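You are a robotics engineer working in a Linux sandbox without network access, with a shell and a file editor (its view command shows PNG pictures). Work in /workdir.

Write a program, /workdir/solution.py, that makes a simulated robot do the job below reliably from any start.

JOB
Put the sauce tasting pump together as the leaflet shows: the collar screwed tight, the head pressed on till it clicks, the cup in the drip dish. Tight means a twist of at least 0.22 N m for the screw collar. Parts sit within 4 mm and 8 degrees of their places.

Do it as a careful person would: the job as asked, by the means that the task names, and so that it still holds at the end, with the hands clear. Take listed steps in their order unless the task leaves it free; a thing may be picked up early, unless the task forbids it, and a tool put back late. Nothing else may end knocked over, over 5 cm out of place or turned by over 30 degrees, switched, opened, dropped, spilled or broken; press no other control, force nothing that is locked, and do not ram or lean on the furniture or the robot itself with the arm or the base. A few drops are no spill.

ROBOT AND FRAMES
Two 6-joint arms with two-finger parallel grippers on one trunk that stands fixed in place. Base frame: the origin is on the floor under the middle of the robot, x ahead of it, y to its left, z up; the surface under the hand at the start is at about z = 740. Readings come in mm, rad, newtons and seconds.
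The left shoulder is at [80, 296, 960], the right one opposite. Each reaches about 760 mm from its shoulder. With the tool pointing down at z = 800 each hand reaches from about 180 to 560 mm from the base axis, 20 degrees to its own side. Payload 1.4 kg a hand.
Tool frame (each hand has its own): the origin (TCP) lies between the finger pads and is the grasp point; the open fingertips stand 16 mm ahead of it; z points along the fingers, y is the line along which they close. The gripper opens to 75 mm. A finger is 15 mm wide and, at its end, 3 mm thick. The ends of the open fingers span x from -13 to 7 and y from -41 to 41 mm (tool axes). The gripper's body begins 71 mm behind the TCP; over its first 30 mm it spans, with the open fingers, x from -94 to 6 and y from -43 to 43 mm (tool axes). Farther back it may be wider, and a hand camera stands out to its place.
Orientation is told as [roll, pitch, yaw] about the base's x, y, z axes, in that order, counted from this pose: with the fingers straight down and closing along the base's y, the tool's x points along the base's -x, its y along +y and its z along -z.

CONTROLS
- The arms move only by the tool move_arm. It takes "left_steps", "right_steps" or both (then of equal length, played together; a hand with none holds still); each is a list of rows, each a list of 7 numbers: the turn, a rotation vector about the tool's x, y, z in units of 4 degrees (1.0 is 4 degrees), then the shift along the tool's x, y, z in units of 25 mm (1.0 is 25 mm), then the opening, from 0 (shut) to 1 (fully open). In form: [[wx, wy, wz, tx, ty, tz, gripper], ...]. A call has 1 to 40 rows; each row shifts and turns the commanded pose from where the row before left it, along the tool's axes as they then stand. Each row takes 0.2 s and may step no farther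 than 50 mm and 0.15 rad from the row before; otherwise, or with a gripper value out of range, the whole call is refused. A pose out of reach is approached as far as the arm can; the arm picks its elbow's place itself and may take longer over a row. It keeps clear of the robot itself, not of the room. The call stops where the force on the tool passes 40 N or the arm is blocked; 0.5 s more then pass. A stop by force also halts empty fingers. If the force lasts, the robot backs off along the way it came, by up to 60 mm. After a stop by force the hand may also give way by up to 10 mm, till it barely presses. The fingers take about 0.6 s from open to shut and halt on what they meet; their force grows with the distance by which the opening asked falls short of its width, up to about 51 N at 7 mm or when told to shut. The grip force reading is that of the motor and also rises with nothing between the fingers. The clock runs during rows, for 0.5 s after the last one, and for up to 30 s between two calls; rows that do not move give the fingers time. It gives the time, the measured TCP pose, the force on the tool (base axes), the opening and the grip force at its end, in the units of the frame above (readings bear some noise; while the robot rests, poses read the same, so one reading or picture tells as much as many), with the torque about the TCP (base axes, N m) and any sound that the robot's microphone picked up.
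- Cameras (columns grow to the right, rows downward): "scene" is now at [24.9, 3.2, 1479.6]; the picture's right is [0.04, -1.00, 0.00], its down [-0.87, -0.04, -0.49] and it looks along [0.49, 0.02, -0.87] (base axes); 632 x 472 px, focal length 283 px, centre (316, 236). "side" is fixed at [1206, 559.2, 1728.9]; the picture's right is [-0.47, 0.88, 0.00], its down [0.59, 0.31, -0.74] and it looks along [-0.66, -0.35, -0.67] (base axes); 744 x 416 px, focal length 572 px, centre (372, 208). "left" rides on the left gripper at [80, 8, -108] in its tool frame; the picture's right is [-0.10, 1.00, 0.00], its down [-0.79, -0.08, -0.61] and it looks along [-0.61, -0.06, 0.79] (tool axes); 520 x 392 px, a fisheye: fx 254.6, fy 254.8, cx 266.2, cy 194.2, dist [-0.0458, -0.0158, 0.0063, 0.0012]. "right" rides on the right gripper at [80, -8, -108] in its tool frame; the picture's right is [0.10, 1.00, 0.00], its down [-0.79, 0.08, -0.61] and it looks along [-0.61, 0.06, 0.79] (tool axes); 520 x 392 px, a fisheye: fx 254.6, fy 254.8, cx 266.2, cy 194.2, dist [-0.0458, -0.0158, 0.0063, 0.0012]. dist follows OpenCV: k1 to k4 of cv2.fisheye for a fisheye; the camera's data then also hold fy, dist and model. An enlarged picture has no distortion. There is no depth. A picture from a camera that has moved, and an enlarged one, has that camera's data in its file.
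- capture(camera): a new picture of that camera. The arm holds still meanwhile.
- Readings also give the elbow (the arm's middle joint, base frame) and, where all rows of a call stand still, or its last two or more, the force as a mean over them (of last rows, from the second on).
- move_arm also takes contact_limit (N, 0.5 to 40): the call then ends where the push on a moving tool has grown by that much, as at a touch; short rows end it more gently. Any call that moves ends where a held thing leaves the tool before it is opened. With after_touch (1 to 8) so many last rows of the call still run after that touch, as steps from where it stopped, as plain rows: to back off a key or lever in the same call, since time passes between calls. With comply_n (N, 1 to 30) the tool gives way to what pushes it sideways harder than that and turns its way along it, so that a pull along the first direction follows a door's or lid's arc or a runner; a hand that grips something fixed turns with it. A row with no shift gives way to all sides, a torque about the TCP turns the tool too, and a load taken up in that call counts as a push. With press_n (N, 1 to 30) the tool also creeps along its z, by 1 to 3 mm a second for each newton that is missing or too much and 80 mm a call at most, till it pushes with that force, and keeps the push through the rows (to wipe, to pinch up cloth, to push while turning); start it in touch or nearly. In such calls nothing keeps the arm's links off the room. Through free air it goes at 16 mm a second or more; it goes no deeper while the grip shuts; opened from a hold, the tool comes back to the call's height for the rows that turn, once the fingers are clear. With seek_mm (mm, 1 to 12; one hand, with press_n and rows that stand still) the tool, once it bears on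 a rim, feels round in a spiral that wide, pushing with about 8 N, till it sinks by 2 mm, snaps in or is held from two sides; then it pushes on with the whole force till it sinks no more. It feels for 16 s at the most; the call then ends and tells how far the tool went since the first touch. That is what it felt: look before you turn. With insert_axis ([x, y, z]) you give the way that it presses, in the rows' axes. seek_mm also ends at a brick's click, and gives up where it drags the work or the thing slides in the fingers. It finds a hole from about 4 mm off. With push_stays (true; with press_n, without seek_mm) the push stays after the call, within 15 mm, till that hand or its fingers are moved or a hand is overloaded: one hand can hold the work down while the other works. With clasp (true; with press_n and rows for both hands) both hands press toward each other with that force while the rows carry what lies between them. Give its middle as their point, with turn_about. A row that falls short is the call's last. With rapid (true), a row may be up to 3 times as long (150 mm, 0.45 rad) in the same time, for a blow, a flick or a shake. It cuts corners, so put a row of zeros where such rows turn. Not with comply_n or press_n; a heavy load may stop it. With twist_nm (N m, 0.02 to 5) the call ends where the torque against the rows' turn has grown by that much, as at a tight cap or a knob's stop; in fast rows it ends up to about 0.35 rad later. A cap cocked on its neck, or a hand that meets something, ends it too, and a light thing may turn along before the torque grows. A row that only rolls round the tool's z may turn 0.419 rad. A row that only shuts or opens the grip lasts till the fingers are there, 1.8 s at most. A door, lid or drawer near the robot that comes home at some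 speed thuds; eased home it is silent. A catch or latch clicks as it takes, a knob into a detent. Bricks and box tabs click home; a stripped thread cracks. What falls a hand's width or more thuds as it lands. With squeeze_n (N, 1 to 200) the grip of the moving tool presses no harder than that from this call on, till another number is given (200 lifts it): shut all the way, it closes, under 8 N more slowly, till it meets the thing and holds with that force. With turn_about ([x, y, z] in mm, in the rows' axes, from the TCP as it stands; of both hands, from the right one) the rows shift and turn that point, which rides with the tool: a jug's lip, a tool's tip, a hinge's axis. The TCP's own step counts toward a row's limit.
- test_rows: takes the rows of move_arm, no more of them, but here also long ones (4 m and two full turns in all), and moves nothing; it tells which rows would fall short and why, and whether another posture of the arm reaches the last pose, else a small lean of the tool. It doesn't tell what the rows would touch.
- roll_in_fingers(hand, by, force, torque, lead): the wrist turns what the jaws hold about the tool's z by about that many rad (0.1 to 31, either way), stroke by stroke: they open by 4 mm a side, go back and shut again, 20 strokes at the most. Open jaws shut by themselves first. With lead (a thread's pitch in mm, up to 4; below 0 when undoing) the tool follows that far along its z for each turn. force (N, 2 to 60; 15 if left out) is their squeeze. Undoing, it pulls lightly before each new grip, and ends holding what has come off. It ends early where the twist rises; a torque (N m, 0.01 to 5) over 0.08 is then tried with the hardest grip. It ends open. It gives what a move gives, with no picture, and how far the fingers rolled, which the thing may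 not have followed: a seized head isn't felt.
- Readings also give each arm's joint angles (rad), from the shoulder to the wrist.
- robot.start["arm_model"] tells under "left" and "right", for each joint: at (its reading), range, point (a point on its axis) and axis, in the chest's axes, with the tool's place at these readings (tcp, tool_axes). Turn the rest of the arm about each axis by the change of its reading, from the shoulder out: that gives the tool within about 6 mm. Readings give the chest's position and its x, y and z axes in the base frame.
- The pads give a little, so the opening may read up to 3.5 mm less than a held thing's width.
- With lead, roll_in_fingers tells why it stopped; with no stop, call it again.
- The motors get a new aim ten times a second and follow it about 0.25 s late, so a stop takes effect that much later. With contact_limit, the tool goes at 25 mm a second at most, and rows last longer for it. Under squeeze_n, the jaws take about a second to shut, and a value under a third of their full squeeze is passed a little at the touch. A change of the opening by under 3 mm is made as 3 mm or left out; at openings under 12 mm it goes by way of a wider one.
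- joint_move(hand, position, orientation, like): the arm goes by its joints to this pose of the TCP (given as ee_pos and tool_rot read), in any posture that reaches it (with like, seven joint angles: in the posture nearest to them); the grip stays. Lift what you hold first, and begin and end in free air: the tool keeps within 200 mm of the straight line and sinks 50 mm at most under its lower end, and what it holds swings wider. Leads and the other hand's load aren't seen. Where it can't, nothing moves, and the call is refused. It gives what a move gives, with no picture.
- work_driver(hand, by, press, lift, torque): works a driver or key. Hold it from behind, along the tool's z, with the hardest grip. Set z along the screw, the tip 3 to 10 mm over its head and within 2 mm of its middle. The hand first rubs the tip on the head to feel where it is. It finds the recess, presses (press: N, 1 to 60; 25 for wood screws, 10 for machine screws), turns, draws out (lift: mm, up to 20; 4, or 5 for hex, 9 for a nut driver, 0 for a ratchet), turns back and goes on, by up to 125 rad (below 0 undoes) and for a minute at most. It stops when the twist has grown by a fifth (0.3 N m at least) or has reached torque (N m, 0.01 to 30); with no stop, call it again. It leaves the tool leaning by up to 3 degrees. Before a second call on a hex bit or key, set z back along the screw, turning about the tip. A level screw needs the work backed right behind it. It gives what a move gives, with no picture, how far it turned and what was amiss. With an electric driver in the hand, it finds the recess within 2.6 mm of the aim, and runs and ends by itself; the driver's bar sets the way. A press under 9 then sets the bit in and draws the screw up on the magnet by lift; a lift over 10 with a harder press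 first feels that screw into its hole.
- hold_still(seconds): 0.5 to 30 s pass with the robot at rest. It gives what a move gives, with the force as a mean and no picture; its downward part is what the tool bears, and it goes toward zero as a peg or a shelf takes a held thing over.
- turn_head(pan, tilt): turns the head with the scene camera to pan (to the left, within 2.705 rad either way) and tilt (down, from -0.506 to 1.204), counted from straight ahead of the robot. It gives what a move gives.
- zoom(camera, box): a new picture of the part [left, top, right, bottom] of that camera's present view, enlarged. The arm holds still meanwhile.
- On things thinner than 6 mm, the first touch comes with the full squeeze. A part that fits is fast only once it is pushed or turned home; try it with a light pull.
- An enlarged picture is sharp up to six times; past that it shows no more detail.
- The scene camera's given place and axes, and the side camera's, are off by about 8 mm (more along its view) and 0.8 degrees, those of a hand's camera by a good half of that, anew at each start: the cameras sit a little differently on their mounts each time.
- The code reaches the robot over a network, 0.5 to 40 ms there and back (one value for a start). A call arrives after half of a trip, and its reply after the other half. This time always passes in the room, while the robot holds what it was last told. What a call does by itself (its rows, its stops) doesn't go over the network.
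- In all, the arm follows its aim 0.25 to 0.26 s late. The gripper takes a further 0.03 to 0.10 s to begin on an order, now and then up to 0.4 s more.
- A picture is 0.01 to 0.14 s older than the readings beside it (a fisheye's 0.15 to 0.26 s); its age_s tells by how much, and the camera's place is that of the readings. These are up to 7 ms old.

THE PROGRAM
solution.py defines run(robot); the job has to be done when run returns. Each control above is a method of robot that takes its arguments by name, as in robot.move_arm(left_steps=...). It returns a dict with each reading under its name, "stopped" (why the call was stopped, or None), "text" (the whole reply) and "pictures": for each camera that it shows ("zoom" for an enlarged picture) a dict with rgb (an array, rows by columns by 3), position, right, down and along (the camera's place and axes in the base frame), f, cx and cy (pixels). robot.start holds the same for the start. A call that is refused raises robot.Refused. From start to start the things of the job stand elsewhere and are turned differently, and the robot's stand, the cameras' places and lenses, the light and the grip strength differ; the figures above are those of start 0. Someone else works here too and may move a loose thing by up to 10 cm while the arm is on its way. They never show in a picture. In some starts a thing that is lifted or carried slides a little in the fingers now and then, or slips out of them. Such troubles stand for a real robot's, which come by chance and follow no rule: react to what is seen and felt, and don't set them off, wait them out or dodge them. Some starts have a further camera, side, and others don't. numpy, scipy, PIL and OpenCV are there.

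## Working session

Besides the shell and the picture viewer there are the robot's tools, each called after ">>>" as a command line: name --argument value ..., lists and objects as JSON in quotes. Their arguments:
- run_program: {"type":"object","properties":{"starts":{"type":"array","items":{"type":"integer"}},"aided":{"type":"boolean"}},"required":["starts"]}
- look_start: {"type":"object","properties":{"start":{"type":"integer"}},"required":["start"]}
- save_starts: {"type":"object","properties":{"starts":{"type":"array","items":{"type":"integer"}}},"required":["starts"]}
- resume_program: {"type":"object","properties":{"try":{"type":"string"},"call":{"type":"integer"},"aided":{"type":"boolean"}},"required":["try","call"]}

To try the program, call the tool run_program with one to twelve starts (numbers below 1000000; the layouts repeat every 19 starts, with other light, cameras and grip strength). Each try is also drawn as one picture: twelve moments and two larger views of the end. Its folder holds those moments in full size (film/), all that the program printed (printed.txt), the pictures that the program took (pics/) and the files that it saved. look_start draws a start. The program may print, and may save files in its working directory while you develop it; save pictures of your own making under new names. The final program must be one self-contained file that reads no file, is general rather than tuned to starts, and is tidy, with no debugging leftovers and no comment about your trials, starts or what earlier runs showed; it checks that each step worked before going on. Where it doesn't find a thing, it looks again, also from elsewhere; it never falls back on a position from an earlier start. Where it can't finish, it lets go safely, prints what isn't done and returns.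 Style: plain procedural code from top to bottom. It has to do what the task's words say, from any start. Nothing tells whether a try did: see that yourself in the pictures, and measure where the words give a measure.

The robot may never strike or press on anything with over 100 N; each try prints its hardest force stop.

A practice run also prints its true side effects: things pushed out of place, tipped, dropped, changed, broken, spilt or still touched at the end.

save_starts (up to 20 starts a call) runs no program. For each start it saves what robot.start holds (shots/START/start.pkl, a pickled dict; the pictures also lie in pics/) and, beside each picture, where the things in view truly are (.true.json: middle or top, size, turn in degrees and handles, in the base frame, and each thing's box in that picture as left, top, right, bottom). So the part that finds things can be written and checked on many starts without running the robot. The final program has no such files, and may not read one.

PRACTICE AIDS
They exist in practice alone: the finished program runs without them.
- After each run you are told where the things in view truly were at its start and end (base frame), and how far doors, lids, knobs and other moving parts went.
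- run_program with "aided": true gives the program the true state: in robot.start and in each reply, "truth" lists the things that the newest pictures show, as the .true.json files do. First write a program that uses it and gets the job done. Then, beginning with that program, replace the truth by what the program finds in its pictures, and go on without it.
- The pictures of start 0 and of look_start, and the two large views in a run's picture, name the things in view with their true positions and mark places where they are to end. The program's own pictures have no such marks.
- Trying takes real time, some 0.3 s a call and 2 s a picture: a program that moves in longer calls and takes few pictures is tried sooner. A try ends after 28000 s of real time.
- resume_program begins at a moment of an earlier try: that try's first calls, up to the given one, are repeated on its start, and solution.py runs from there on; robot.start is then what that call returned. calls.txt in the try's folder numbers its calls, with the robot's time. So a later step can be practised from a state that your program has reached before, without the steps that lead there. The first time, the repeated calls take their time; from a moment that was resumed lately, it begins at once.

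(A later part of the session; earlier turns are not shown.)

```bash
cd /workdir; cat src/c_vision.py src/d_arm.py
```

```text
# ---------------------------------------------------------------- edges in pictures

BINS = 12


def make_view(picture, camera_pose):
    """A picture with its sharp edges (soft shadows are played down) and their strength by direction."""
    image = np.sqrt(picture["rgb"].astype(np.float32) + 4)
    (gx, gy), (wide_x, wide_y) = ([cv2.Sobel(cv2.GaussianBlur(image, (0, 0), blur), -1, k, 1 - k, scale=1 / 8)
                                   for k in (1, 0)] for blur in (0.8, 2.8))
    energy = (gx * gx + gy * gy).mean(2)
    sharp = 1.5 * np.clip(1 - np.sqrt((wide_x ** 2 + wide_y ** 2).mean(2) / (energy + 1e-6)), 0, 1)
    gain = sharp[..., None] / max(0.17, 3.5 * float(np.sqrt(np.percentile(energy, 35))))
    gx, gy = gx * gain, gy * gain
    xx, xy, yy = (gx * gx).mean(2), (gx * gy).mean(2), (gy * gy).mean(2)
    layers = []
    for angle in np.arange(BINS) * np.pi / BINS:
        c, s = float(np.cos(angle)), float(np.sin(angle))
        along = np.maximum(xx * c * c + 2 * xy * c * s + yy * s * s, 0)
        layer = np.tanh(np.maximum(np.sqrt(along) - np.sqrt(np.maximum(xx + yy - along, 0)), 0))
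        layers.append(cv2.GaussianBlur(cv2.dilate(layer, np.ones((3, 3))), (0, 0), 1.0))
    return Record(T=camera_pose, f=picture["f"], middle=np.array([picture["cx"], picture["cy"]]) - 0.5,
                  size=np.array(image.shape[1::-1]), rgb=picture["rgb"], gx=gx, gy=gy, layers=np.array(layers),
                  blockers={})


def project(view, points):
    local = (points - view.T[:3, 3]) @ view.T[:3, :3]
    return view.middle + view.f * local[..., :2] / np.maximum(local[..., 2:], 1)


def in_frame(view, pixels, border=3):
    return ((pixels > border) & (pixels < view.size - 1 - border)).all(-1)


def sample(image, pixels):
    pixels = pixels.astype(np.float32)
    return cv2.remap(image, pixels[..., 0], pixels[..., 1], cv2.INTER_LINEAR)


def shape_of(name):
    return finger_shapes(state.width[name]) if name in SIDE else SHAPES[name]


def visible_edges(view, name, T, spacing=5):
    """The contour of a thing at T, in its own frame, without what other things hide or the frame cuts off."""
    eye = spot(inv(T) @ view.T)
    points, tangents = contour(shape_of(name), eye, spacing * norm(eye) / view.f)
    world = carry(T, points)
    seen = in_frame(view, project(view, world))
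    rays = world[:, None] + unit(spot(view.T) - world)[:, None] * RAY_STEPS
    for other, (shape, pose) in view.blockers.items():
        if other != name:
            seen[seen] = ~inside(shape, (rays[seen] - pose[:3, 3]) @ pose[:3, :3]).any(1)
    return points[seen], tangents[seen], seen.mean()


def pixels_and_normals(view, T, points, tangents):
    pixels = project(view, carry(T, points))
    return pixels, unit(project(view, carry(T, points + 0.1 * tangents)) - pixels)[:, ::-1] * [-1, 1]


def direction_bins(normals):
    return np.round(np.arctan2(normals[:, 1], normals[:, 0]) * BINS / np.pi).astype(int) % BINS


def pixel_gradient(view, T, points):
    """How the pixels of these points change with a motion of T: an array of 2 x 6 matrices."""
    local = (points - view.T[:3, 3]) @ view.T[:3, :3]
    rows = view.T[:3, :2].T - (local[:, :2] / local[:, 2:])[..., None] * view.T[:3, 2]
    rows = rows * (view.f / local[:, 2])[:, None, None]
    return np.concatenate([np.cross((points - spot(T))[:, None], rows), rows], -1)


def surprise(prior, cov, T):
    drift = motion_between(prior, T)
    return drift @ np.linalg.solve(cov, drift)


def slide_onto_edges(view, T, points, tangents, cov):
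    """T moved across the view, as far as its covariance allows, to where its edges match best, and that match."""
    pixels, normals = pixels_and_normals(view, T, points, tangents)
    middle = points.mean(0, keepdims=True)
    gradient = pixel_gradient(view, T, carry(T, middle))[0]
    pixel_cov = gradient @ cov @ gradient.T
    span = int(min(3 * np.sqrt(pixel_cov.diagonal().max()), 150)) + 2
    score = np.zeros((2 * span + 1, 2 * span + 1), np.float32)
    for (u, v), k in zip(np.round(pixels).astype(int) - span, direction_bins(normals)):
        window = view.layers[k, max(v, 0):max(v + 2 * span + 1, 0), max(u, 0):max(u + 2 * span + 1, 0)]
        score[max(-v, 0):max(-v, 0) + window.shape[0], max(-u, 0):max(-u, 0) + window.shape[1]] += window
    (a, b), (_, c), offsets = *inv(pixel_cov + np.eye(2)), np.arange(-span, span + 1.0)
    score = score / len(points) - 0.005 * (a * offsets ** 2 + 2 * b * np.outer(offsets, offsets) + c * offsets[:, None] ** 2)
    goal = project(view, carry(T, middle))[0] + np.unravel_index(score.argmax(), score.shape)[::-1] - span
    for _ in range(3):
        T = nudged(T, cov @ gradient.T @ np.linalg.solve(pixel_cov, goal - project(view, carry(T, middle))[0]))
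    return T, score.max()


def settle_on_edges(view, name, T, prior, cov, widths=(4, 3, 2, 2, 1.3, 1, 1)):
    """Moves a thing from T till its edges lie on those of the picture.

    Returns the pose, the share of its edges that match, and what the picture alone says about the pose:
    rows whose product with (motion from T, 1) is the misfit.
    """
    stiffness = np.eye(7)
    stiffness[1:, 1:] = inv(cov)
    for stage, width in enumerate(widths):
        if stage % 4 == 0:
            points, tangents, share = visible_edges(view, name, T)
        if len(points) < 12:
            return Record(T=T, quality=0.0, share=0.0)
        pixels, normals = pixels_and_normals(view, T, points, tangents)
        steps = np.arange(-np.ceil(2.5 * width) - 1, np.ceil(2.5 * width) + 1.1, 0.5)
        probes = pixels[:, None] + normals[:, None] * steps[:, None]
        gx, gy, (nx, ny) = sample(view.gx, probes), sample(view.gy, probes), normals.T[..., None, None]
        across, along = (np.sqrt((g * g).mean(-1)) for g in (gx * nx + gy * ny, gx * ny - gy * nx))
        edge = np.maximum(across - along, 0)
        peak = (edge[:, 1:-1] >= edge[:, :-2]) & (edge[:, 1:-1] > edge[:, 2:])
        best = np.argmax(peak * np.tanh(edge[:, 1:-1] / 2.4) * np.exp(-steps[1:-1] ** 2 / (2 * width ** 2)), 1)
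        before, top, after = (edge[np.arange(len(edge)), best + k] for k in range(3))
        miss = -steps[best + 1] - 0.25 * np.clip((before - after) / np.minimum(before - 2 * top + after, -1e-6), -1, 1)
        strength = np.tanh(top) ** 2 * peak[np.arange(len(edge)), best]
        world = carry(T, points)
        swelling = ((pixels - pixels.mean(0)) * normals).sum(1) * 0.15 / norm(world.std(0))
        J = np.column_stack([swelling, np.einsum("ni,nij->nj", normals, pixel_gradient(view, T, world))])
        drift, left = np.r_[0, motion_between(prior, T)], miss
        for _ in range(4):
            weight = 0.5 * strength / (1 + (left / (0.6 * width)) ** 2) ** 2
            step = -np.linalg.solve(J.T @ (J * weight[:, None]) + stiffness, J.T @ (weight * miss) + stiffness @ drift)
            left = miss + J @ step
        T = nudged(T, step[1:])
    rows = np.column_stack([J, miss + J[:, 1:] @ step[1:]]) * np.sqrt(weight)[:, None]
    rows = np.linalg.qr(np.vstack([rows, np.eye(8)[0]]), mode="r")[1:7, 1:]
    quality = float((strength * np.exp(-left ** 2 / 3)).mean())
    return Record(T=T, quality=quality, share=share, rows=rows, middle=world.mean(0))


def sight(view, name, T, cov):
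    """The best fit of a thing that is expected at T with this covariance."""
    points, tangents, _ = visible_edges(view, name, T)
    if len(points) < 12:
        return Record(T=T, quality=0.0, share=0.0)
    points, tangents = points[::len(points) // 120 + 1], tangents[::len(points) // 120 + 1]
    gradients = pixel_gradient(view, T, carry(T, points))
    mean = gradients.mean(0)
    unslid = cov - cov @ mean.T @ np.linalg.solve(mean @ cov @ mean.T + 0.01 * np.eye(2), mean @ cov)
    blur = np.sqrt(np.einsum("nij,jk,nik->n", gradients, unslid, gradients).mean())
    motions = rng.multivariate_normal(np.zeros(6), unslid, int(np.clip(5 * blur - 8, 0, 60)), check_valid="ignore")
    starts = [slide_onto_edges(view, nudged(T, motion), points, tangents, cov) for motion in [np.zeros(6), *motions]]
    starts.sort(key=lambda start: -start[1])
    fits = [settle_on_edges(view, name, start, T, cov) for start, _ in starts[:2 + len(starts) // 15]]
    return max(fits, key=lambda fit: fit.quality - 0.003 * surprise(T, cov, fit.T))
# ---------------------------------------------------------------- the arms

LOWEST = np.array([-2.58, -1.535, 0.33, -1.536, 0.035, -2.059])
HIGHEST = np.array([3.0, 2.059, 3.054, 1.536, 3.107, 2.059])
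PARKED = np.array([-0.5, -0.1, 1.55, 1.2, np.pi / 2, 0.0])
FLANGE = spin("y", 90 * DEG) @ shift(44, 0, 166.3)
DOWN = spin("y", np.pi)
CAMERA = {hand: axes([80, 7.8 * s, -108.2], [-0.098 * s, 0.995, 0], [-0.609, -0.06 * s, 0.791])
          for hand, s in SIDE.items()}
# An arm's errors, in order: each joint's offset, sag, sine term, cosine term and play, then the camera's mount.
PLAY, PLAY_SIZE, MOUNT = slice(23, 29), 0.002, slice(29, 35)
ERROR_MEANS = np.r_[np.zeros(6), 0.001, 0.001, 0.012, 0.014, 0.014, np.zeros(24)]
ERROR_SIZES = np.r_[0.015, [0.035] * 5, 0.002, 0.002, 0.005, 0.004, 0.002, [0.015] * 12, [PLAY_SIZE] * 6,
                    [0.006] * 3, 3, 3, 7]


def links(hand, q):
    """Frames at joints 2 to 6 and of the tool, for one set of joint angles or many."""
    s, q = SIDE[hand], np.moveaxis(q, -1, 0)
    upper = shift(60, 300 * s, 960) @ spin("z", -s * q[0]) @ shift(20) @ spin("y", q[1])
    fore = upper @ shift(z=264) @ spin("y", q[2] - np.pi / 2)
    wrist = fore @ shift(245, 0, 60) @ spin("y", q[3])
    swivel = wrist @ shift(74) @ spin("z", s * (q[4] - np.pi / 2))
    roll = swivel @ spin("x", -s * q[5])
    return upper, fore, wrist, swivel, roll, roll @ FLANGE


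def solve_joints(hand, T):
    """Joint angles for tool poses; an elbow angle of zero marks a pose that is too far."""
    s, roll = SIDE[hand], T @ inv(FLANGE)
    x, y, z = np.moveaxis(spot(roll) - [60, 300 * s, 960], -1, 0)
    heading = np.arctan2(y, x)
    M = spin("z", -heading) @ roll
    pitch = np.arctan2(-M[..., 2, 0], M[..., 0, 0])
    out, up, fore = np.hypot(x, y) - 20 - 74 * np.cos(pitch), z + 74 * np.sin(pitch), np.hypot(245, 60)
    bend = np.arccos(np.clip((out ** 2 + up ** 2 - 264 ** 2 - fore ** 2) / (2 * 264 * fore), -1, 1))
    shoulder = np.pi / 2 - np.arctan2(up, out) - np.arctan2(fore * np.sin(bend), 264 + fore * np.cos(bend))
    elbow = (bend + np.arctan2(60, 245)) * (bend > 0)
    return np.stack([-s * heading, shoulder, elbow, pitch - shoulder - elbow + np.pi / 2,
                     np.pi / 2 + s * np.arcsin(np.clip(M[..., 1, 0], -1, 1)),
                     -s * np.arctan2(-M[..., 1, 2], M[..., 1, 1])], -1)


def joint_error(hand, q, known=None):
    """True less read joint angles."""
    errors, s = (known or state.known)[hand], SIDE[hand]
    upper, fore, wrist, swivel, roll, tool = links(hand, q)
    masses = [(1.2, spot(upper, z=132)), (1.0, spot(fore, 122, 0, 30)), (0.4, spot(swivel)),
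              (0.35, spot(swivel, 30)), (0.6, spot(tool, -35, 0, -85))]
    loads = [0 * q[..., 0]]
    for k, (T, axis, sign) in enumerate([(upper, 1, 1), (fore, 1, 1), (wrist, 1, 1), (swivel, 2, s), (roll, 0, -s)]):
        arm = sum(mass * (place - T[..., :3, 3]) for mass, place in masses[k:])
        loads.append(0.00981 * sign * (arm[..., 0] * T[..., 1, axis] - arm[..., 1] * T[..., 0, axis]))
    sag = np.stack(loads, -1) * np.r_[0, errors[6:11]]
    return errors[:6] + sag + np.sin(q) * errors[11:17] + np.cos(q) * errors[17:23] + errors[PLAY]


def reading(hand):
    """The tool's pose as the arm itself reckons it."""
    roll, pitch, yaw = state.reply[hand + "_tool_rot"]
    return shift(*state.reply[hand + "_ee_pos"]) @ spin("z", yaw) @ spin("y", pitch) @ spin("x", roll) @ DOWN


def joints_now(hand, known=None):
    return state.joints[hand] + joint_error(hand, state.joints[hand], known)


def as_read(hand, q):
    return q - joint_error(hand, q - joint_error(hand, q - joint_error(hand, q)))


def tool_now(hand, known=None):
    return links(hand, joints_now(hand, known))[-1]


def camera_mount(hand, known=None):
    return CAMERA[hand] @ nudged(EYE, (known or state.known)[hand][MOUNT])


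def joint_slack(hand, q):
    """How far, in rad, these true joint angles are from the nearest stop and from the wrist's dead centre."""
    read = q - joint_error(hand, q)
    slack = np.minimum(np.minimum(read - LOWEST, HIGHEST - read).min(-1), q[..., 2] - LOWEST[2])
    return np.minimum(slack, 1.3 - np.abs(q[..., 4] - np.pi / 2))


# ---------------------------------------------------------------- what is believed
# state.known holds each arm's errors, the scene camera's pose and the pose of each thing that has been found
# (in the tool frame while it is held). state.doubt is their joint covariance. Each sighting corrects them all.

SLOTS = {"left": np.arange(35), "right": np.arange(35, 70),
         **{name: 70 + 6 * k + np.arange(6) for k, name in enumerate(["scene", *SHAPES])}}


def pose_of(name, known=None):
    known = known or state.known
    if name in SIDE:
        return tool_now(name, known)
    return tool_now(state.held[name], known) @ known[name] if name in state.held else known[name]


def camera_now(camera, known=None):
    return pose_of(camera, known) @ (camera_mount(camera, known) if camera in SIDE else EYE)


def standing_things():
    return {name: T for name, T in state.known.items() if name in SHAPES and name not in state.held}


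def assume(key, value, cov):
    """Replaces a belief by a new one that is independent of all the others."""
    state.known[key] = value
    state.doubt[SLOTS[key]] = state.doubt[:, SLOTS[key]] = 0
    loosen(key, cov)


def loosen(key, cov):
    state.doubt[np.ix_(SLOTS[key], SLOTS[key])] += cov


def forget(name):
    state.known.pop(name, None)
    state.held.pop(name, None)


def shake_play(hand, travelled):
    """What was learnt about the play of a joint fades as that joint moves."""
    kept, slots = np.exp(-np.abs(travelled) / 0.03), SLOTS[hand][PLAY]
    state.known[hand][PLAY] *= kept
    state.doubt[slots] *= kept[:, None]
    state.doubt[:, slots] *= kept
    state.doubt[slots, slots] += (1 - kept ** 2) * PLAY_SIZE ** 2


def changed(value, step):
    return nudged(value, step) if value.ndim == 2 else value + step


def apparent(view, name, known=None):
    return view.T @ inv(camera_now(view.camera, known)) @ pose_of(name, known)


def expectation(view, name):
    """Where a thing should appear in a view, and how that changes with each belief."""
    T, H = apparent(view, name), np.zeros((6, len(state.doubt)))
    for key in {view.camera, name, state.held.get(name, name)}:
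        for column, step in zip(SLOTS[key], 1e-4 * np.eye(len(SLOTS[key]))):
            known = {**state.known, key: changed(state.known[key], step)}
            H[:, column] = motion_between(T, apparent(view, name, known)) / 1e-4
    return T, H


def correct(A, misfit, noise):
    """A step of the Kalman filter, for a misfit that changes with the beliefs by A."""
    total = A @ state.doubt @ A.T + noise
    gain = np.linalg.solve(total, A @ state.doubt).T
    state.known = {key: changed(value, -gain[SLOTS[key]] @ misfit) for key, value in state.known.items()}
    state.doubt -= gain @ total @ gain.T
    state.doubt = (state.doubt + state.doubt.T) / 2


def learn(view, fit, T, H):
    """Corrects all beliefs by a fit of the thing that was expected at T."""
    rows, ray = fit.rows[:, :6], fit.middle - spot(view.T)
    flaws = spread(0.3, 0.3, 0.12, 0.12, fit.middle - spot(fit.T))
    flaws[3:, 3:] += 0.005 ** 2 * np.outer(ray, ray)
    correct(rows @ H, fit.rows @ np.r_[motion_between(fit.T, T), 1], rows @ flaws @ rows.T + np.eye(6))


def settle_upright(name, height):
    """Corrects all beliefs by the fact that a thing stands upright at this height."""
    T = pose_of(name)
    A = np.eye(len(state.doubt))[SLOTS[name][[0, 1, 5]]]
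    correct(A, [-T[1, 2], T[0, 2], T[2, 3] - height], np.diag([0.1 * DEG, 0.1 * DEG, 0.15]) ** 2)
```

```bash
cd /workdir; cat src/e_clear.py src/f_move.py src/g_look.py
```

```text
# ---------------------------------------------------------------- keeping clear

HAND_BALLS = np.array(
    [(x, y, -74, 14) for x in np.linspace(-82, -5, 5) for y in (-32, -11, 11, 32)] + [(-80, 0, -93, 19)]
    + [(-44, 0, z, 31) for z in (-100, -120, -140)] + [(x, 0, -119, 10) for x in range(-5, 70, 14)]
    + [(85, y, -118, 20) for y in (-8, 8)], float)
LINK_BALLS = [np.array(balls, float) for balls in (
    [(0, 0, 180, 55), (0, 0, 264, 60)],
    [(60, 0, 55, 55), (120, 0, 60, 48), (180, 0, 60, 48), (245, 0, 60, 50)],
    [(74, 0, 0, 42), (74, 0, 50, 42), (74, 0, 70, 42), (37, 0, 25, 42)])]
HAND_SHAPE = [block((-94, 6), (-43, 43), (-88, -57)), solid([(-170, 30), (-88, 30)], at=shift(-44)),
              block((70, 104), (-22, 22), (-134, -100)), block((-20, 70), (-10, 10), (-125, -113))]


def hand_balls(opening):
    """Balls (x, y, z, radius) that fill the gripper, in the tool frame."""
    rows = []
    for z, count in ((14.3, 3), (9, 3), (3, 3), (-4, 4), (-12, 4), (-22, 4), (-34, 4), (-46, 4), (-59, 5)):
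        edge, radius = np.interp(z, FINGER[:, 0], FINGER[:, 1]), np.interp(z, FINGER[:, 0], FINGER[:, 2]) / 2
        places = np.linspace(edge + radius, FINGER_BACK + 1 - radius, count)
        rows += [(x, side * (opening / 2 + radius), z, radius) for x in places for side in (1, -1)]
    return np.vstack([rows, HAND_BALLS])


def part_balls(name, T):
    """Balls that fill a part at T."""
    rows = []
    for pose, half, corner in HULLS[name]:
        radius = norm(half[:2] - corner) + corner
        heights = np.linspace(-half[2], half[2], int(2 * half[2] / max(radius, 6)) + 2) * 0.8
        if radius < 15:
            rows += [(*spot(T @ pose, z=z), radius) for z in heights]
        else:
            rims = [ring(z, *(half[:2] - 4), max(corner - 4, 0), 0, 0)[::6] for z in heights]
            rows += [(*point, 5) for point in carry(T @ pose, np.vstack(rims))]
    return np.array(rows)


def arm_balls(hand, q, balls):
    """Centres and radii of the balls that fill an arm, with these balls riding on its tool."""
    frames = links(hand, q)
    centres = [carry(T, b[:, :3]) for T, b in zip((*frames[:3], frames[-1]), (*LINK_BALLS, balls))]
    return np.concatenate(centres, -2), np.concatenate([b[:, 3] for b in (*LINK_BALLS, balls)])


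def riding_balls(hand):
    """The gripper's balls as it stands, and those of what it holds."""
    held = [part_balls(name, state.known[name]) for name, holder in state.held.items() if holder == hand]
    return np.vstack([hand_balls(state.width[hand]), *held])


def obstacles(skip=(), moved=None):
    """Hulls of the furniture, the robot's trunk and the known things, some skipped or taken as moved."""
    known = {**standing_things(), **(moved or {})}
    out = hulls([block((-300, 158), (-435, 435), (795, 862)), solid([(860, 45), (1560, 45)])])
    out += [(shift(60, 300 * s, 925), np.array([55, 55, 65.0]), 55) for s in (1, -1)]
    if "stand" in known:
        room = [block((290, 900), (-900, 700), (0, 350)), block((-900, 900), (-900, -680), (0, 900))]
        out += [(known["stand"] @ T, half, corner) for T, half, corner in hulls(room)]
    return out + [(T @ pose, half, corner) for name, T in known.items() if name not in skip
                  for pose, half, corner in HULLS[name]]


def distance_to(boxes, centres, radii, horizon=60.0):
    """The least distance between each set of balls and these hulls, counted up to the horizon."""
    least = np.full(centres.shape[:-2], horizon)
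    flat, each = centres.reshape(-1, 3), np.broadcast_to(radii, centres.shape[:-1]).ravel()
    for T, half, corner in boxes:
        extent = np.abs(T[:3, :3]) @ half + horizon
        near = np.flatnonzero(np.abs(flat[:, 2] - T[2, 3]) < extent[2] + each)
        near = near[(np.abs(flat[near, :2] - T[:2, 3]) < extent[:2] + each[near, None]).all(1)]
        np.minimum.at(least.reshape(-1), near // len(radii), hull_distance(T, half, corner, flat[near]) - each[near])
    return least


def clearance(hand, q, balls, boxes, other_q=None):
    """How far the arm stays from the table, these hulls and the other arm, for each set of joint angles."""
    centres, radii = arm_balls(hand, q, balls)
    least = np.minimum(distance_to(boxes, centres, radii), (centres[..., 2] - radii).min(-1) - TABLE)
    other = OTHER[hand]
    theirs, sizes = arm_balls(other, joints_now(other) if other_q is None else other_q, riding_balls(other))
    apart = cdist(centres.reshape(-1, 3), theirs[sizes > 4]) - sizes[sizes > 4]
    return np.minimum(least, (apart.min(1).reshape(centres.shape[:-1]) - radii).min(-1) - 10)


# ---------------------------------------------------------------- moving
# state.aim holds the pose each arm was last told. The soft joints trail it, the more the harder the tool presses.

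def take_reply(reply):
    state.reply = reply
    for hand in SIDE:
        joints = solve_joints(hand, reading(hand))
        shake_play(hand, joints - state.joints.get(hand, joints))
        state.joints[hand], state.width[hand] = joints, reply[hand + "_opening"]
        if reply["stopped"] or hand not in state.aim:
            state.aim[hand] = reading(hand)


def command(name, **arguments):
    try:
        take_reply(getattr(state.robot, name)(**arguments))
    except state.robot.Refused as refusal:
        raise Trouble(f"the robot refused a call: {refusal}")


def play(hand, aims, **options):
    """Leads an arm's aim through these poses."""
    for first in range(0, len(aims), 40):
        poses = np.array([state.aim[hand], *aims[first:first + 40]])
        steps = inv(poses[:-1]) @ poses[1:]
        turns = Rotation.from_matrix(steps[:, :3, :3]).as_rotvec() / (4 * DEG)
        rows = np.column_stack([turns, steps[:, :3, 3] / 25, np.full(len(steps), state.grip[hand])])
        command("move_arm", **{hand + "_steps": rows.tolist()}, **options)
        if state.reply["stopped"]:
            raise Trouble(f"the {hand} arm was stopped: {state.reply['stopped']}")
        state.aim[hand] = poses[-1]


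def lag(hand):
    return motion_between(reading(hand), state.aim[hand])


def eased(count):
    """Shares of a move after each of its rows, starting and ending gently."""
    pace = np.minimum(np.minimum(np.arange(count), np.arange(count)[::-1]) + 1, 3)
    return np.cumsum(pace) / pace.sum()


def sweep(hand, goal):
    """Goes to these true joint angles along a straight line in joint space."""
    start, end = solve_joints(hand, state.aim[hand]), as_read(hand, goal)
    poses = links(hand, np.linspace(start, end, 21))[-1]
    pace = np.abs([norm(motion_between(A, B).reshape(2, 3), axis=1) for A, B in zip(poses, poses[1:])]).max(0)
    count = int(20 * max(pace[0] / 0.13, pace[1] / 38)) + 3
    play(hand, links(hand, start + eased(count)[:, None] * (end - start))[-1])


def way_to(hand, T):
    """The change of the reading that brings the tool to T."""
    q = solve_joints(hand, T)
    if joint_slack(hand, q) < -0.005:
        raise Trouble(f"a place is out of the {hand} arm's reach")
    return motion_between(reading(hand), links(hand, as_read(hand, q))[-1])


def shove(hand, motion, pace=12.0):
    """Moves the aim along a straight line, by up to pace mm a row."""
    count = int(max(norm(motion[3:]) / pace, norm(motion[:3]) / 0.1) * 1.3) + 1
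    play(hand, [nudged(state.aim[hand], motion * share) for share in eased(count)])


def relax(hand):
    """Takes the push out of the arm."""
    shove(hand, -lag(hand))


def reach(hand, T, within_mm=0.7):
    """Takes the tool straight to T and takes up what the soft joints leave."""
    for _ in range(10):
        motion = way_to(hand, T)
        if norm(motion[3:]) < within_mm and norm(motion[:3]) < within_mm * DEG:
            break
        shove(hand, motion)
        if norm(lag(hand)[3:]) > 12:
            relax(hand)
            raise Trouble(f"the {hand} hand met something")


def lower(hand, T, step=3.0, press=7.0):
    """Takes the tool down to T, or till it trails its aim by press mm. Returns the height that is still missing."""
    while True:
        left = spot(tool_now(hand))[2] - T[2, 3]
        if left < 0.5 or -lag(hand)[5] > press:
            return left
        motion = way_to(hand, shift(z=left - min(step, left + 0.5)) @ T)
        motion[:5] *= 0.7
        motion[3:5] = np.clip(motion[3:5] + lag(hand)[3:5], -6, 6) - lag(hand)[3:5]
        shove(hand, motion)


def withdraw(hand, distance):
    """Backs the hand out in the plane of its fingers, along the way that gets it clearest."""
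    tool, count = tool_now(hand), 120
    slants, tips = rng.normal(0, 0.3, (2, count)) * rng.random(count)
    slants += rng.choice([0, 0.5, 1], count) * np.arctan2(tool[2, 0], -tool[2, 2])
    shares = np.linspace(0, 1, 9)[:, None] * rng.choice([1, 1, 0.6, 0.35], count)
    ways = (tool @ shift(distance * shares * np.sin(slants), 0, -distance * shares * np.cos(slants))
            @ spin("y", tips * shares ** 2))
    q = solve_joints(hand, ways)
    gaps = clearance(hand, q, riding_balls(hand), obstacles())
    score = gaps[-1] + 10 * np.minimum(gaps.min(0) - gaps[0], 0) - 10 * np.abs(tips)
    best = np.argmax(score + 1000 * np.minimum(joint_slack(hand, q[1:]).min(0) - 0.02, 0))
    play(hand, links(hand, as_read(hand, q[1:, best]))[-1])


def rise(hand, height):
    """Lifts the tool by this much, or as far as the arm can."""
    poses = shift(z=np.linspace(0, height, 8)) @ tool_now(hand)
    reachable = joint_slack(hand, solve_joints(hand, poses)) > 0
    shove(hand, way_to(hand, poses[max(np.cumprod(reachable).sum() - 1, 0)]) - lag(hand), 10)


def route(hand, goal, margin=30.0):
    """Joint angles to pass through, clear of everything known: the shortest way over random stations."""
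    start, balls, boxes = joints_now(hand), riding_balls(hand), obstacles()
    ends = clearance(hand, np.array([start, goal]), balls, boxes)
    for count, scatter in ((0, 0), (120, 0.25), (250, 0.5), (400, 0.8)):
        extra = start + rng.random((count, 1)) * (goal - start) + rng.normal(0, scatter, (count, 6))
        nodes = np.vstack([start, goal, extra, PARKED])
        good = (joint_slack(hand, nodes) > 0.05) & (clearance(hand, nodes, balls, boxes) > margin)
        nodes = np.vstack([nodes[:2], nodes[2:][good[2:]]])
        weights = [1.5, 1.5, 1.2, 0.8, 0.6, 0.4]
        lengths, cleared = cdist(nodes * weights, nodes * weights) + 0.1, set()
        for _ in range(1 + count):
            before = shortest_path(lengths, indices=1, return_predecessors=True)[1]
            way = [0]
            while way[-1] != 1 and before[0] >= 0:
                way.append(before[way[-1]])
            legs = [leg for leg in zip(way, way[1:]) if leg not in cleared]
            if before[0] < 0:
                break
            if not legs:
                return nodes[way[1:]]
            a, b = legs[0]
            line = np.linspace(nodes[a], nodes[b], int(lengths[a, b] / 0.05) + 3)
            from_ends = cdist(spot(links(hand, line)[-1]), spot(links(hand, nodes[:2])[-1]))
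            needed = np.minimum(margin, (np.minimum(ends, 0.6 * ends) - 1 + 0.15 * from_ends).min(1))
            if (clearance(hand, line, balls, boxes) > needed).all():
                cleared.add((a, b))
            else:
                lengths[a, b] = lengths[b, a] = 0
    raise NoWay(f"there is no clear way for the {hand} arm")


def travel(hand, goal, margin=30.0):
    if np.abs(joints_now(hand) - goal).max() > 0.03:
        for station in route(hand, goal, margin):
            sweep(hand, station)


def set_fingers(hand, opening, squeeze=200):
    """Opens the fingers to so many mm, or shuts them with a squeeze of so many newtons."""
    state.grip[hand] = min(opening / 75, 1.0)
    play(hand, [state.aim[hand]] * 3, squeeze_n=squeeze)


# ---------------------------------------------------------------- looking

GOOD_FIT = {"spring": 0.33, "ball": 0.35, "cup": 0.36, "dish": 0.36, "stand": 0.5}


def photograph(camera, point, radius):
    """An enlarged view of the ball with this radius about a point."""
    lens = state.lenses[camera]
    if camera != "scene":
        command("hold_still", seconds=0.5)
    local = spot(inv(camera_now(camera)), *point)
    if camera == "scene":
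        middle, half = lens["f"] * local[:2] / local[2], lens["f"] * radius / local[2] * np.array([4 / 3, 1])
    else:
        angle = np.arctan2(norm(local[:2]), local[2])
        bent = angle * (1 + np.polyval([*lens["dist"][::-1], 0], angle ** 2))
        middle, half = lens["f"] * bent * unit(local[:2]), np.full(2, lens["f"] * radius / norm(local))
    size = np.array(lens["rgb"].shape[1::-1])
    half = np.minimum(half * max(1, size[0] / 12 / half[0]), size / 2)
    middle = np.clip(middle + [lens["cx"], lens["cy"]], half, size - half)
    box = np.round(np.r_[middle - half, middle + half]).astype(int).tolist()
    view = make_view(state.robot.zoom(camera=camera, box=box)["pictures"]["zoom"], camera_now(camera))
    view.camera = camera
    return view


def place_blockers(view):
    view.blockers = {name: (SHAPES[name], apparent(view, name)) for name in state.known if name in SHAPES}
    for hand in SIDE:
        shape = finger_shapes(state.width[hand]) + HAND_SHAPE * (hand != view.camera)
        view.blockers[hand] = (shape, apparent(view, hand))


def recognise(view, name, allowance=None):
    """Looks for a thing where it is believed to be, or within an allowance of that, and learns from it.

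    Returns True if it is there, False if it is not, and None if too little of it would show.
    """
    place_blockers(view)
    T, H = expectation(view, name)
    extra = 0 if allowance is None else H[:, SLOTS[name]] @ allowance @ H[:, SLOTS[name]].T
    cov = 2 * H @ state.doubt @ H.T + extra + spread(0.3, 0.3, 0.3, 0.3)
    fit = sight(view, name, T, cov)
    report(view, name, T, cov, fit)
    if fit.quality < GOOD_FIT.get(name, 0.42) or surprise(T, cov, fit.T) > 30:
        return False if fit.share > 0.25 else None
    if allowance is not None:
        loosen(name, allowance)
    learn(view, fit, T, H)
    return True


def middle_of(name):
    return spot(pose_of(name), *MIDDLES[name])


def viewpoints(hand, point, directions, distance, scatter, margin, count=12000):
    """Clear joint angles from which the hand's camera sees a point past its fingers, the best first."""
    looks = unit(directions[rng.integers(len(directions), size=count)] + rng.normal(0, scatter, (count, 3)))
    ranges, offsets = distance * (1 + np.abs(rng.normal(0, 2 * scatter, count))), rng.normal(0, 0.15, (2, count))
    cameras = axes(point - looks * ranges[:, None], rng.normal(size=(count, 3)), looks)
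    q = solve_joints(hand, cameras @ spin("x", -0.4 - np.abs(offsets[0]) / 2) @ spin("y", offsets[1])
                     @ inv(camera_mount(hand)))
    cost = 3 * cdist(looks, directions).min(1) + ranges / distance + 0.15 * norm(q - joints_now(hand), axis=1)
    good = np.flatnonzero(joint_slack(hand, q) > 0.08)
    lines = point - looks[good, None] * (ranges[good, None] * np.linspace(0.25, 1, 16))[..., None]
    theirs, sizes = arm_balls(OTHER[hand], joints_now(OTHER[hand]), HAND_BALLS)
    past_arm = (cdist(lines.reshape(-1, 3), theirs) - sizes).reshape(len(good), 16 * len(sizes)).min(1)
    good = good[np.minimum(distance_to(obstacles(SEATS), lines, np.zeros(16)), past_arm) > 12]
    good = good[np.argsort(cost[good])[:400]]
    return q[good][clearance(hand, q[good], riding_balls(hand), obstacles()) > margin]


def look_from(hand, point, directions, distance, margin=30.0):
    """Brings a hand's camera to where it looks at a point as nearly along one of these directions as it can."""
    for scatter in (0.15, 0.3, 0.6):
        q = viewpoints(hand, point, unit(np.array(directions, float)), distance, scatter, margin)
        for _ in range(3):
            if len(q):
                with suppress(NoWay):
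                    return travel(hand, q[0], margin)
                q = q[norm(q - q[0], axis=1) > 0.8]
    raise NoWay(f"the {hand} camera cannot get a view")


def calibrate(hand):
    """The hand looks at its own fingers, and at the stand from several sides."""
    count, s = 0, SIDE[hand]
    for x, y in ((0.3, -0.2), (0, 0.25), (0.7, -0.1), (0.1, -0.7), (0.6, -0.6)) * 2:
        look_from(hand, middle_of("stand"), [(x, s * y, -1)], 260 if count else 300, 30 if count else 55)
        if count < 2:
            set_fingers(hand, (75, 30)[count])
            recognise(photograph(hand, spot(tool_now(hand)), state.width[hand] / 2 + 24), hand)
            set_fingers(hand, 75)
        count += bool(recognise(photograph(hand, middle_of("stand"), 120 if count else 150), "stand"))
        if count == 5:
            break
    travel(hand, PARKED)
    if count < 3:
        raise Trouble(f"the {hand} camera does not make out the stand")
```

```bash
cd /workdir; cat src/h_plan.py src/i_hand.py src/j_screw.py
```

```text
# ---------------------------------------------------------------- choosing how to hold a part

# In the leaflet's order: what each part goes onto, its pose there when the hand lets go, how far above that it first
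# meets anything, and the turn in degrees after which it fits again.
SEATS = {
    "jar": Record(on="stand", at=shift(z=9.5), entry=30, turn=90),
    "barrel": Record(on="jar", at=shift(z=7.1), entry=98, turn=15),
    "ball": Record(on="barrel", at=shift(z=121), entry=0, turn=15),
    "spring": Record(on="barrel", at=shift(z=95), entry=17, turn=15),
    "piston": Record(on="barrel", at=shift(z=93), entry=19, turn=15),
    "collar": Record(on="jar", at=shift(z=102.7), entry=65, turn=15),
    "head": Record(on="piston", at=shift(z=53), entry=14, turn=360),
    "dish": Record(on="stand", at=shift(-73.4, 0, 9.5) @ spin("z", 90 * DEG), entry=5, turn=180),
    "cup": Record(on="dish", at=shift(z=3.2), entry=13, turn=15),
}
HOVER, LIFT, RELEASE = 16.0, 70.0, 9.0


def grip(width, heights, pad, squeeze, azimuths=range(360), slide=0.0, walls=(0,), tilt=125, room=20, cost=0.0):
    """A way to hold a part where it is this wide.

    The pads' point (x, z) goes to a height on its axis or on a wall so far off it, and may slide along flat sides.
    """
    return Record(width=width, heights=heights, pad=(pad[0], 0, pad[1]), squeeze=squeeze, azimuths=list(azimuths),
                  slide=slide, walls=walls, tilt=tilt, opening=min(width + room, 75), cost=cost)


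GRIPS = {
    "jar": [grip(56, (62, 74), (-3, 4), 30, range(0, 360, 90)), grip(42.5, (96, 99), (-2, 6), 30, room=24, cost=0.3)],
    "barrel": [grip(27, (109, 111.5), (-1, 10), 30, room=26)],
    "ball": [grip(12, (0, 0), (0, 11.5), 10, tilt=40, room=16)],
    "spring": [grip(18, (30, 32), (-2, 8), 10, room=18)],
    "piston": [grip(11, (50, 58), (-2, 7), 25)],
    "collar": [grip(51.4, (11, 13), (-3, 8), 30)],
    "head": [grip(38, (28, 28), (-2, 8), 40)],
    "dish": [grip(52, (13, 15), (-0.5, 11.5), 15, (0, 180), 17), grip(60, (13, 15), (-0.5, 11.5), 15, (90, 270), 14),
             grip(2, (12, 13), (-0.5, 11.5), 15, (0, 180), 12, (-24.7, 24.7), cost=0.15),
             grip(2, (12, 13), (-0.5, 11.5), 15, (90, 270), 9, (-28.7, 28.7), cost=0.15)],
    "cup": [grip(44, (33, 35), (-2, 8), 4)],
}


def seat_of(name):
    """The pose at which the hand lets go of a part."""
    T = pose_of(SEATS[name].on) @ SEATS[name].at
    return axes(spot(T), -pose_of("stand")[:3, 0], UP) if name == "head" else T


def turned_copies(name, T):
    """The poses of a part that serve as well as T."""
    copies = T @ spin("z", np.arange(0, 360, SEATS[name].turn) * DEG)
    return copies @ spin("y", rng.uniform(-0.6, 0.6, len(copies))) if name == "ball" else copies


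def sample_grasps(name, hold, count=6000):
    """Tool poses in a part's frame at which the fingers touch it with their pads only."""
    slides, tilts = rng.uniform(-1, 1, (2, count))
    grasps = (shift(z=rng.uniform(*hold.heights, count)) @ spin("z", rng.choice(hold.azimuths, count) * DEG)
              @ shift(slides * hold.slide, rng.choice(hold.walls, count)) @ spin("y", tilts * hold.tilt * DEG)
              @ DOWN @ inv(shift(*hold.pad)))
    balls = hand_balls(hold.width + 6)
    return grasps[distance_to(HULLS[name], carry(grasps, balls[:, :3]), balls[:, 3], 5.0) > 2.3]


def awkwardness(hand, tools, rises, opening, boxes):
    """How near the arm comes to its stops or to touching anything on a vertical line over each tool pose.

    Zero is ideal; from 1 on it will not do.
    """
    q, balls = solve_joints(hand, shift(z=np.array(rises))[:, None] @ tools), hand_balls(opening)
    balls[:, 3] += np.clip(-balls[:, 2] / 15, 0, 6)
    cost = np.exp((0.045 - joint_slack(hand, q).min(0)) / 0.08) + (tools[:, 2, 1] / 0.25) ** 2
    good = np.flatnonzero(cost < 1)
    cost[good[300:]], good = 9, good[:300]
    cost[good] += np.exp((0.5 - clearance(hand, q[:, good], balls, boxes, PARKED).min(0)) / 3)
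    return cost


def best_carry(name, start, goals, entry, hands=tuple(SIDE), holds=None):
    """The easiest way to take a part from its pose to one of these goals: a hand, a grasp and the goal."""
    best, first = Record(cost=np.inf), 5 if name == "ball" else 0
    for hold in holds or GRIPS[name]:
        grasps = sample_grasps(name, hold)
        for hand in hands:
            fit = grasps[joint_slack(hand, solve_joints(hand, start @ grasps)) > 0.045]
            fit = fit[(joint_slack(hand, solve_joints(hand, goals[:, None] @ fit)) > 0.045).any(0)]
            picking = awkwardness(hand, start @ fit, (first, 12, 30, LIFT), hold.opening, obstacles(moved={name: start}))
            order = np.argsort(picking)
            for k in order[picking[order] < 1][:120]:
                if picking[k] + hold.cost < best.cost:
                    rises = (0, entry / 2, entry + HOVER)
                    placing = awkwardness(hand, goals @ fit[k], rises, hold.width + RELEASE, obstacles([name]))
                    if placing.min() < 1 and picking[k] + placing.min() + hold.cost < best.cost:
                        best = Record(cost=picking[k] + placing.min() + hold.cost, name=name, hand=hand, start=start,
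                                      grasp=fit[k], goal=goals[placing.argmin()], hold=hold, entry=entry)
    return best


# ---------------------------------------------------------------- taking and setting down

def size_of(name):
    return norm(part_balls(name, EYE)[:, :3] - MIDDLES[name], axis=1).max() + 6


def nudge_allowance(name, across):
    """How a thing on the table may have been shifted and turned since it was seen."""
    return spread(0.5, across / 2, across, 0.5, middle_of(name) - spot(pose_of(name)))


def slip_allowance(name):
    """How a held part may have slid in the fingers since it was seen."""
    root = lever(spot(state.known[name]) - [0, 0, 8]) * [1 * DEG, 4 * DEG, 2 * DEG, 2, 0.5, 2]
    return root @ root.T


def still_held(name):
    hand = state.held[name]
    view = photograph(hand, middle_of(name), size_of(name) + 15)
    return recognise(view, name, slip_allowance(name))


def close_on(plan):
    """Closes the fingers on a part by the planned grasp, looking at it on the way down."""
    name, hand, hold = plan.name, plan.hand, plan.hold
    set_fingers(hand, hold.opening)
    travel(OTHER[hand], PARKED)
    travel(hand, solve_joints(hand, shift(z=LIFT) @ pose_of(name) @ plan.grasp))
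    for height in (LIFT, 35, 14):
        reach(hand, shift(z=height) @ pose_of(name) @ plan.grasp, 1.0)
        view = photograph(hand, middle_of(name), size_of(name) + 10 + height / 3)
        if not recognise(view, name, nudge_allowance(name, height / 20)):
            raise Trouble(f"the {name} is not where it was")
    reach(hand, shift(z=12) @ pose_of(name) @ plan.grasp)
    missing = lower(hand, pose_of(name) @ plan.grasp)
    note("take: missing", missing, "lag", lag(hand)[3:])
    recognise(photograph(hand, middle_of(name), size_of(name) + 10), name)
    set_fingers(hand, 0, hold.squeeze)
    note("width", state.width[hand], "force", state.reply[hand + "_grip_force"])
    if abs(state.width[hand] - hold.width + 1) > 4:
        raise Trouble(f"the fingers missed the {name}")
    held = inv(tool_now(hand)) @ pose_of(name)
    note("grasp off", motion_between(EYE, held @ plan.grasp) / ([DEG] * 3 + [1] * 3))
    state.held[name] = hand
    assume(name, shift(y=-spot(held @ plan.grasp)[1]) @ held, np.zeros((6, 6)))
    loosen(name, slip_allowance(name) + spread(1.5, 1.5, 0.3, 0.3, [0, 0, 8] - spot(held)))


def take(plan):
    close_on(plan)
    rise(plan.hand, LIFT)
    if not still_held(plan.name):
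        raise Trouble(f"the {plan.name} slipped away")


def let_go(name):
    hand = state.held[name]
    T = pose_of(name)
    set_fingers(hand, state.width[hand] + RELEASE)
    forget(name)
    assume(name, T, spread(2, 2, 2, 2))


def watch(name, base, point, radius):
    """Both hands' cameras measure how a held part stands to the thing below it."""
    hand = state.held[name]
    for camera in (OTHER[hand], hand):
        view = photograph(camera, point, radius)
        recognise(view, base)
        recognise(view, name)


def fit(name):
    """Brings a held part over its seat, lines it up by sight and lowers it."""
    hand, seat = state.held[name], SEATS[name]
    goals = turned_copies(name, seat_of(name))
    costs = awkwardness(hand, goals @ inv(state.known[name]), (0, seat.entry / 2, seat.entry + HOVER),
                        state.width[hand] + RELEASE, obstacles())
    note("goal cost", costs.min())
    offset = inv(seat_of(name)) @ goals[costs.argmin()]

    def tool_at(height):
        return shift(z=height) @ seat_of(name) @ offset @ inv(state.known[name])

    travel(hand, solve_joints(hand, tool_at(seat.entry + HOVER)))
    still_held(name)
    mouth = spot(seat_of(name)) + UP * seat.entry
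    own = unit((mouth - spot(camera_now(hand))) * [1, 1, 0])
    others = carry(spin("z", np.radians([55, 90, 125, -55, -90, -125])), [own - 0.5 * UP])[:, 0]
    look_from(OTHER[hand], mouth + 10 * UP, others, 170, 20)
    for height in (HOVER, 6, 4):
        reach(hand, tool_at(seat.entry + height), 0.5)
        watch(name, seat.on, mouth + 10 * UP, 70)
        note("off", way_to(hand, tool_at(seat.entry + height)) / ([DEG] * 3 + [1] * 3))
    reach(hand, tool_at(seat.entry + 4), 0.4)
    missing = lower(hand, tool_at(0))
    note("fit: missing", missing, "lag", lag(hand)[3:])
    watch(name, seat.on, mouth, 70)
    return missing


def put(name):
    hand = state.held[name]
    fit(name)
    relax(hand)
    let_go(name)
    withdraw(hand, 50)
    for camera in SIDE:
        recognise(photograph(camera, middle_of(name), size_of(name) + 20), name)
    note("in base", motion_between(EYE, inv(pose_of(SEATS[name].on)) @ pose_of(name)) / ([DEG] * 3 + [1] * 3))


def centre_barrel():
    """Slides the barrel to the middle of the jar's mouth, where the collar can pass over its flange."""
    for _ in range(3):
        loosen("barrel", spread(0.1, 0.1, 3, 0.1))
        point = spot(pose_of("jar"), z=100)
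        for hand in SIDE:
            look_from(hand, point, [(0.7, -0.7 * SIDE[hand], -0.8)], 190)
            view = photograph(hand, point, 60)
            recognise(view, "barrel"), recognise(view, "jar")
        gap = (spot(pose_of("jar"), z=105) - spot(pose_of("barrel"), z=98)) * [1, 1, 0]
        note("gap", gap)
        if norm(gap) < 1.2:
            return
        plan = best_carry("barrel", pose_of("barrel"), (shift(*gap) @ pose_of("barrel"))[None], 0)
        close_on(plan)
        for _ in range(2):
            gap = (spot(pose_of("jar"), z=105) - spot(pose_of("barrel"), z=98)) * [1, 1, 0]
            reach(plan.hand, shift(*gap) @ tool_now(plan.hand), 0.4)
            view = photograph(plan.hand, point, 45)
            recognise(view, "barrel"), recognise(view, "jar")
        relax(plan.hand)
        let_go("barrel")
        settle_upright("barrel", seat_of("barrel")[2, 3])
        withdraw(plan.hand, 50)


# ---------------------------------------------------------------- the collar and the head

SCREWED_DOWN = 93.7
TIGHT = 0.42
WRIST_STIFFNESS = 0.17


def best_stroke():
    """A hand and its poses about the collar, a degree apart, for the longest easy clockwise stroke."""
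    best, collar = Record(score=-np.inf), shift(*spot(pose_of("collar")))
    for hand in SIDE:
        for tilt in np.arange(-45, 60, 7.5):
            grasps = spin("z", -np.arange(360) * DEG) @ shift(z=9) @ spin("y", tilt * DEG) @ DOWN @ shift(4, 0, -8)
            easy = awkwardness(hand, collar @ grasps[::5], (-4, 20), 72, obstacles()) < 0.8
            runs = [np.cumprod(np.roll(easy, -k)).sum() for k in range(len(easy))]
            length = min(5 * max(runs) - 5, 180)
            if length > 30 and length - 1.5 * abs(tilt) > best.score:
                grasps = np.roll(grasps, -5 * np.argmax(runs), 0)[:length + 1]
                best = Record(score=length - 1.5 * abs(tilt), hand=hand, grasps=grasps)
    if best.score == -np.inf:
        raise Trouble("no hand can turn the collar")
    return best.hand, best.grasps


def follow(hand, tools):
    play(hand, links(hand, as_read(hand, solve_joints(hand, tools)))[-1])


def twist(hand):
    """The clockwise twist on the tool in N m, by the torque reading and by the give of the wrist."""
    return np.array([state.reply[hand + "_wrist_torque"][2], -WRIST_STIFFNESS * lag(hand)[2] / DEG])


def thread_left():
    return spot(pose_of("collar"))[2] - seat_of("jar")[2, 3] - SCREWED_DOWN


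def turn_stroke(hand, tools, idle):
    """Turns the held collar through these poses. Returns True once the twist is TIGHT over that of idle turning."""
    done, step = 0, 5
    while done < len(tools) - 1:
        ahead = np.arange(done, min(done + step, len(tools) - 1), 6) + 6
        ahead = np.minimum(ahead, min(done + step, len(tools) - 1))
        follow(hand, tools[ahead])
        done, extra = ahead[-1], twist(hand) - np.median(idle, 0)
        TRACE.append(f"{done}:{extra[0]:.2f}/{extra[1]:.2f}")
        if extra.mean() > TIGHT and extra.min() > 0.8 * TIGHT:
            return True
        if state.width[hand] < 48.5:
            raise Trouble("the fingers slid off the collar")
        if extra.mean() < 0.12:
            idle.append(twist(hand))
        step = 2 if extra.mean() > 0.12 else 30 if thread_left() > 3.3 else 5
    return False


def screw_collar():
    hand, grasps = best_stroke()
    idle = [np.full(2, 0.08)]
    travel(OTHER[hand], PARKED)
    set_fingers(hand, 75)
    travel(hand, solve_joints(hand, shift(*spot(pose_of("collar"), z=20)) @ grasps[0]), 15)
    for _ in range(1600 // len(grasps)):
        reach(hand, shift(*spot(pose_of("collar"))) @ grasps[0], 1.5)
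        view = photograph(hand, middle_of("collar"), 50)
        if not recognise(view, "collar", spread(0.3, 0.1, 0.7, 1.2)):
            raise Trouble("the collar is not on the jar")
        tools = shift(*spot(pose_of("collar"))) @ grasps
        reach(hand, tools[0])
        set_fingers(hand, 0, 40)
        TRACE.clear()
        tight = turn_stroke(hand, shift(z=-3) @ tools, idle)
        note("left", thread_left(), " ".join(TRACE[-12:]))
        relax(hand)
        set_fingers(hand, 75)
        if tight:
            return withdraw(hand, 50)
        follow(hand, tools[::-6])
    raise Trouble("the collar does not get tight")
```

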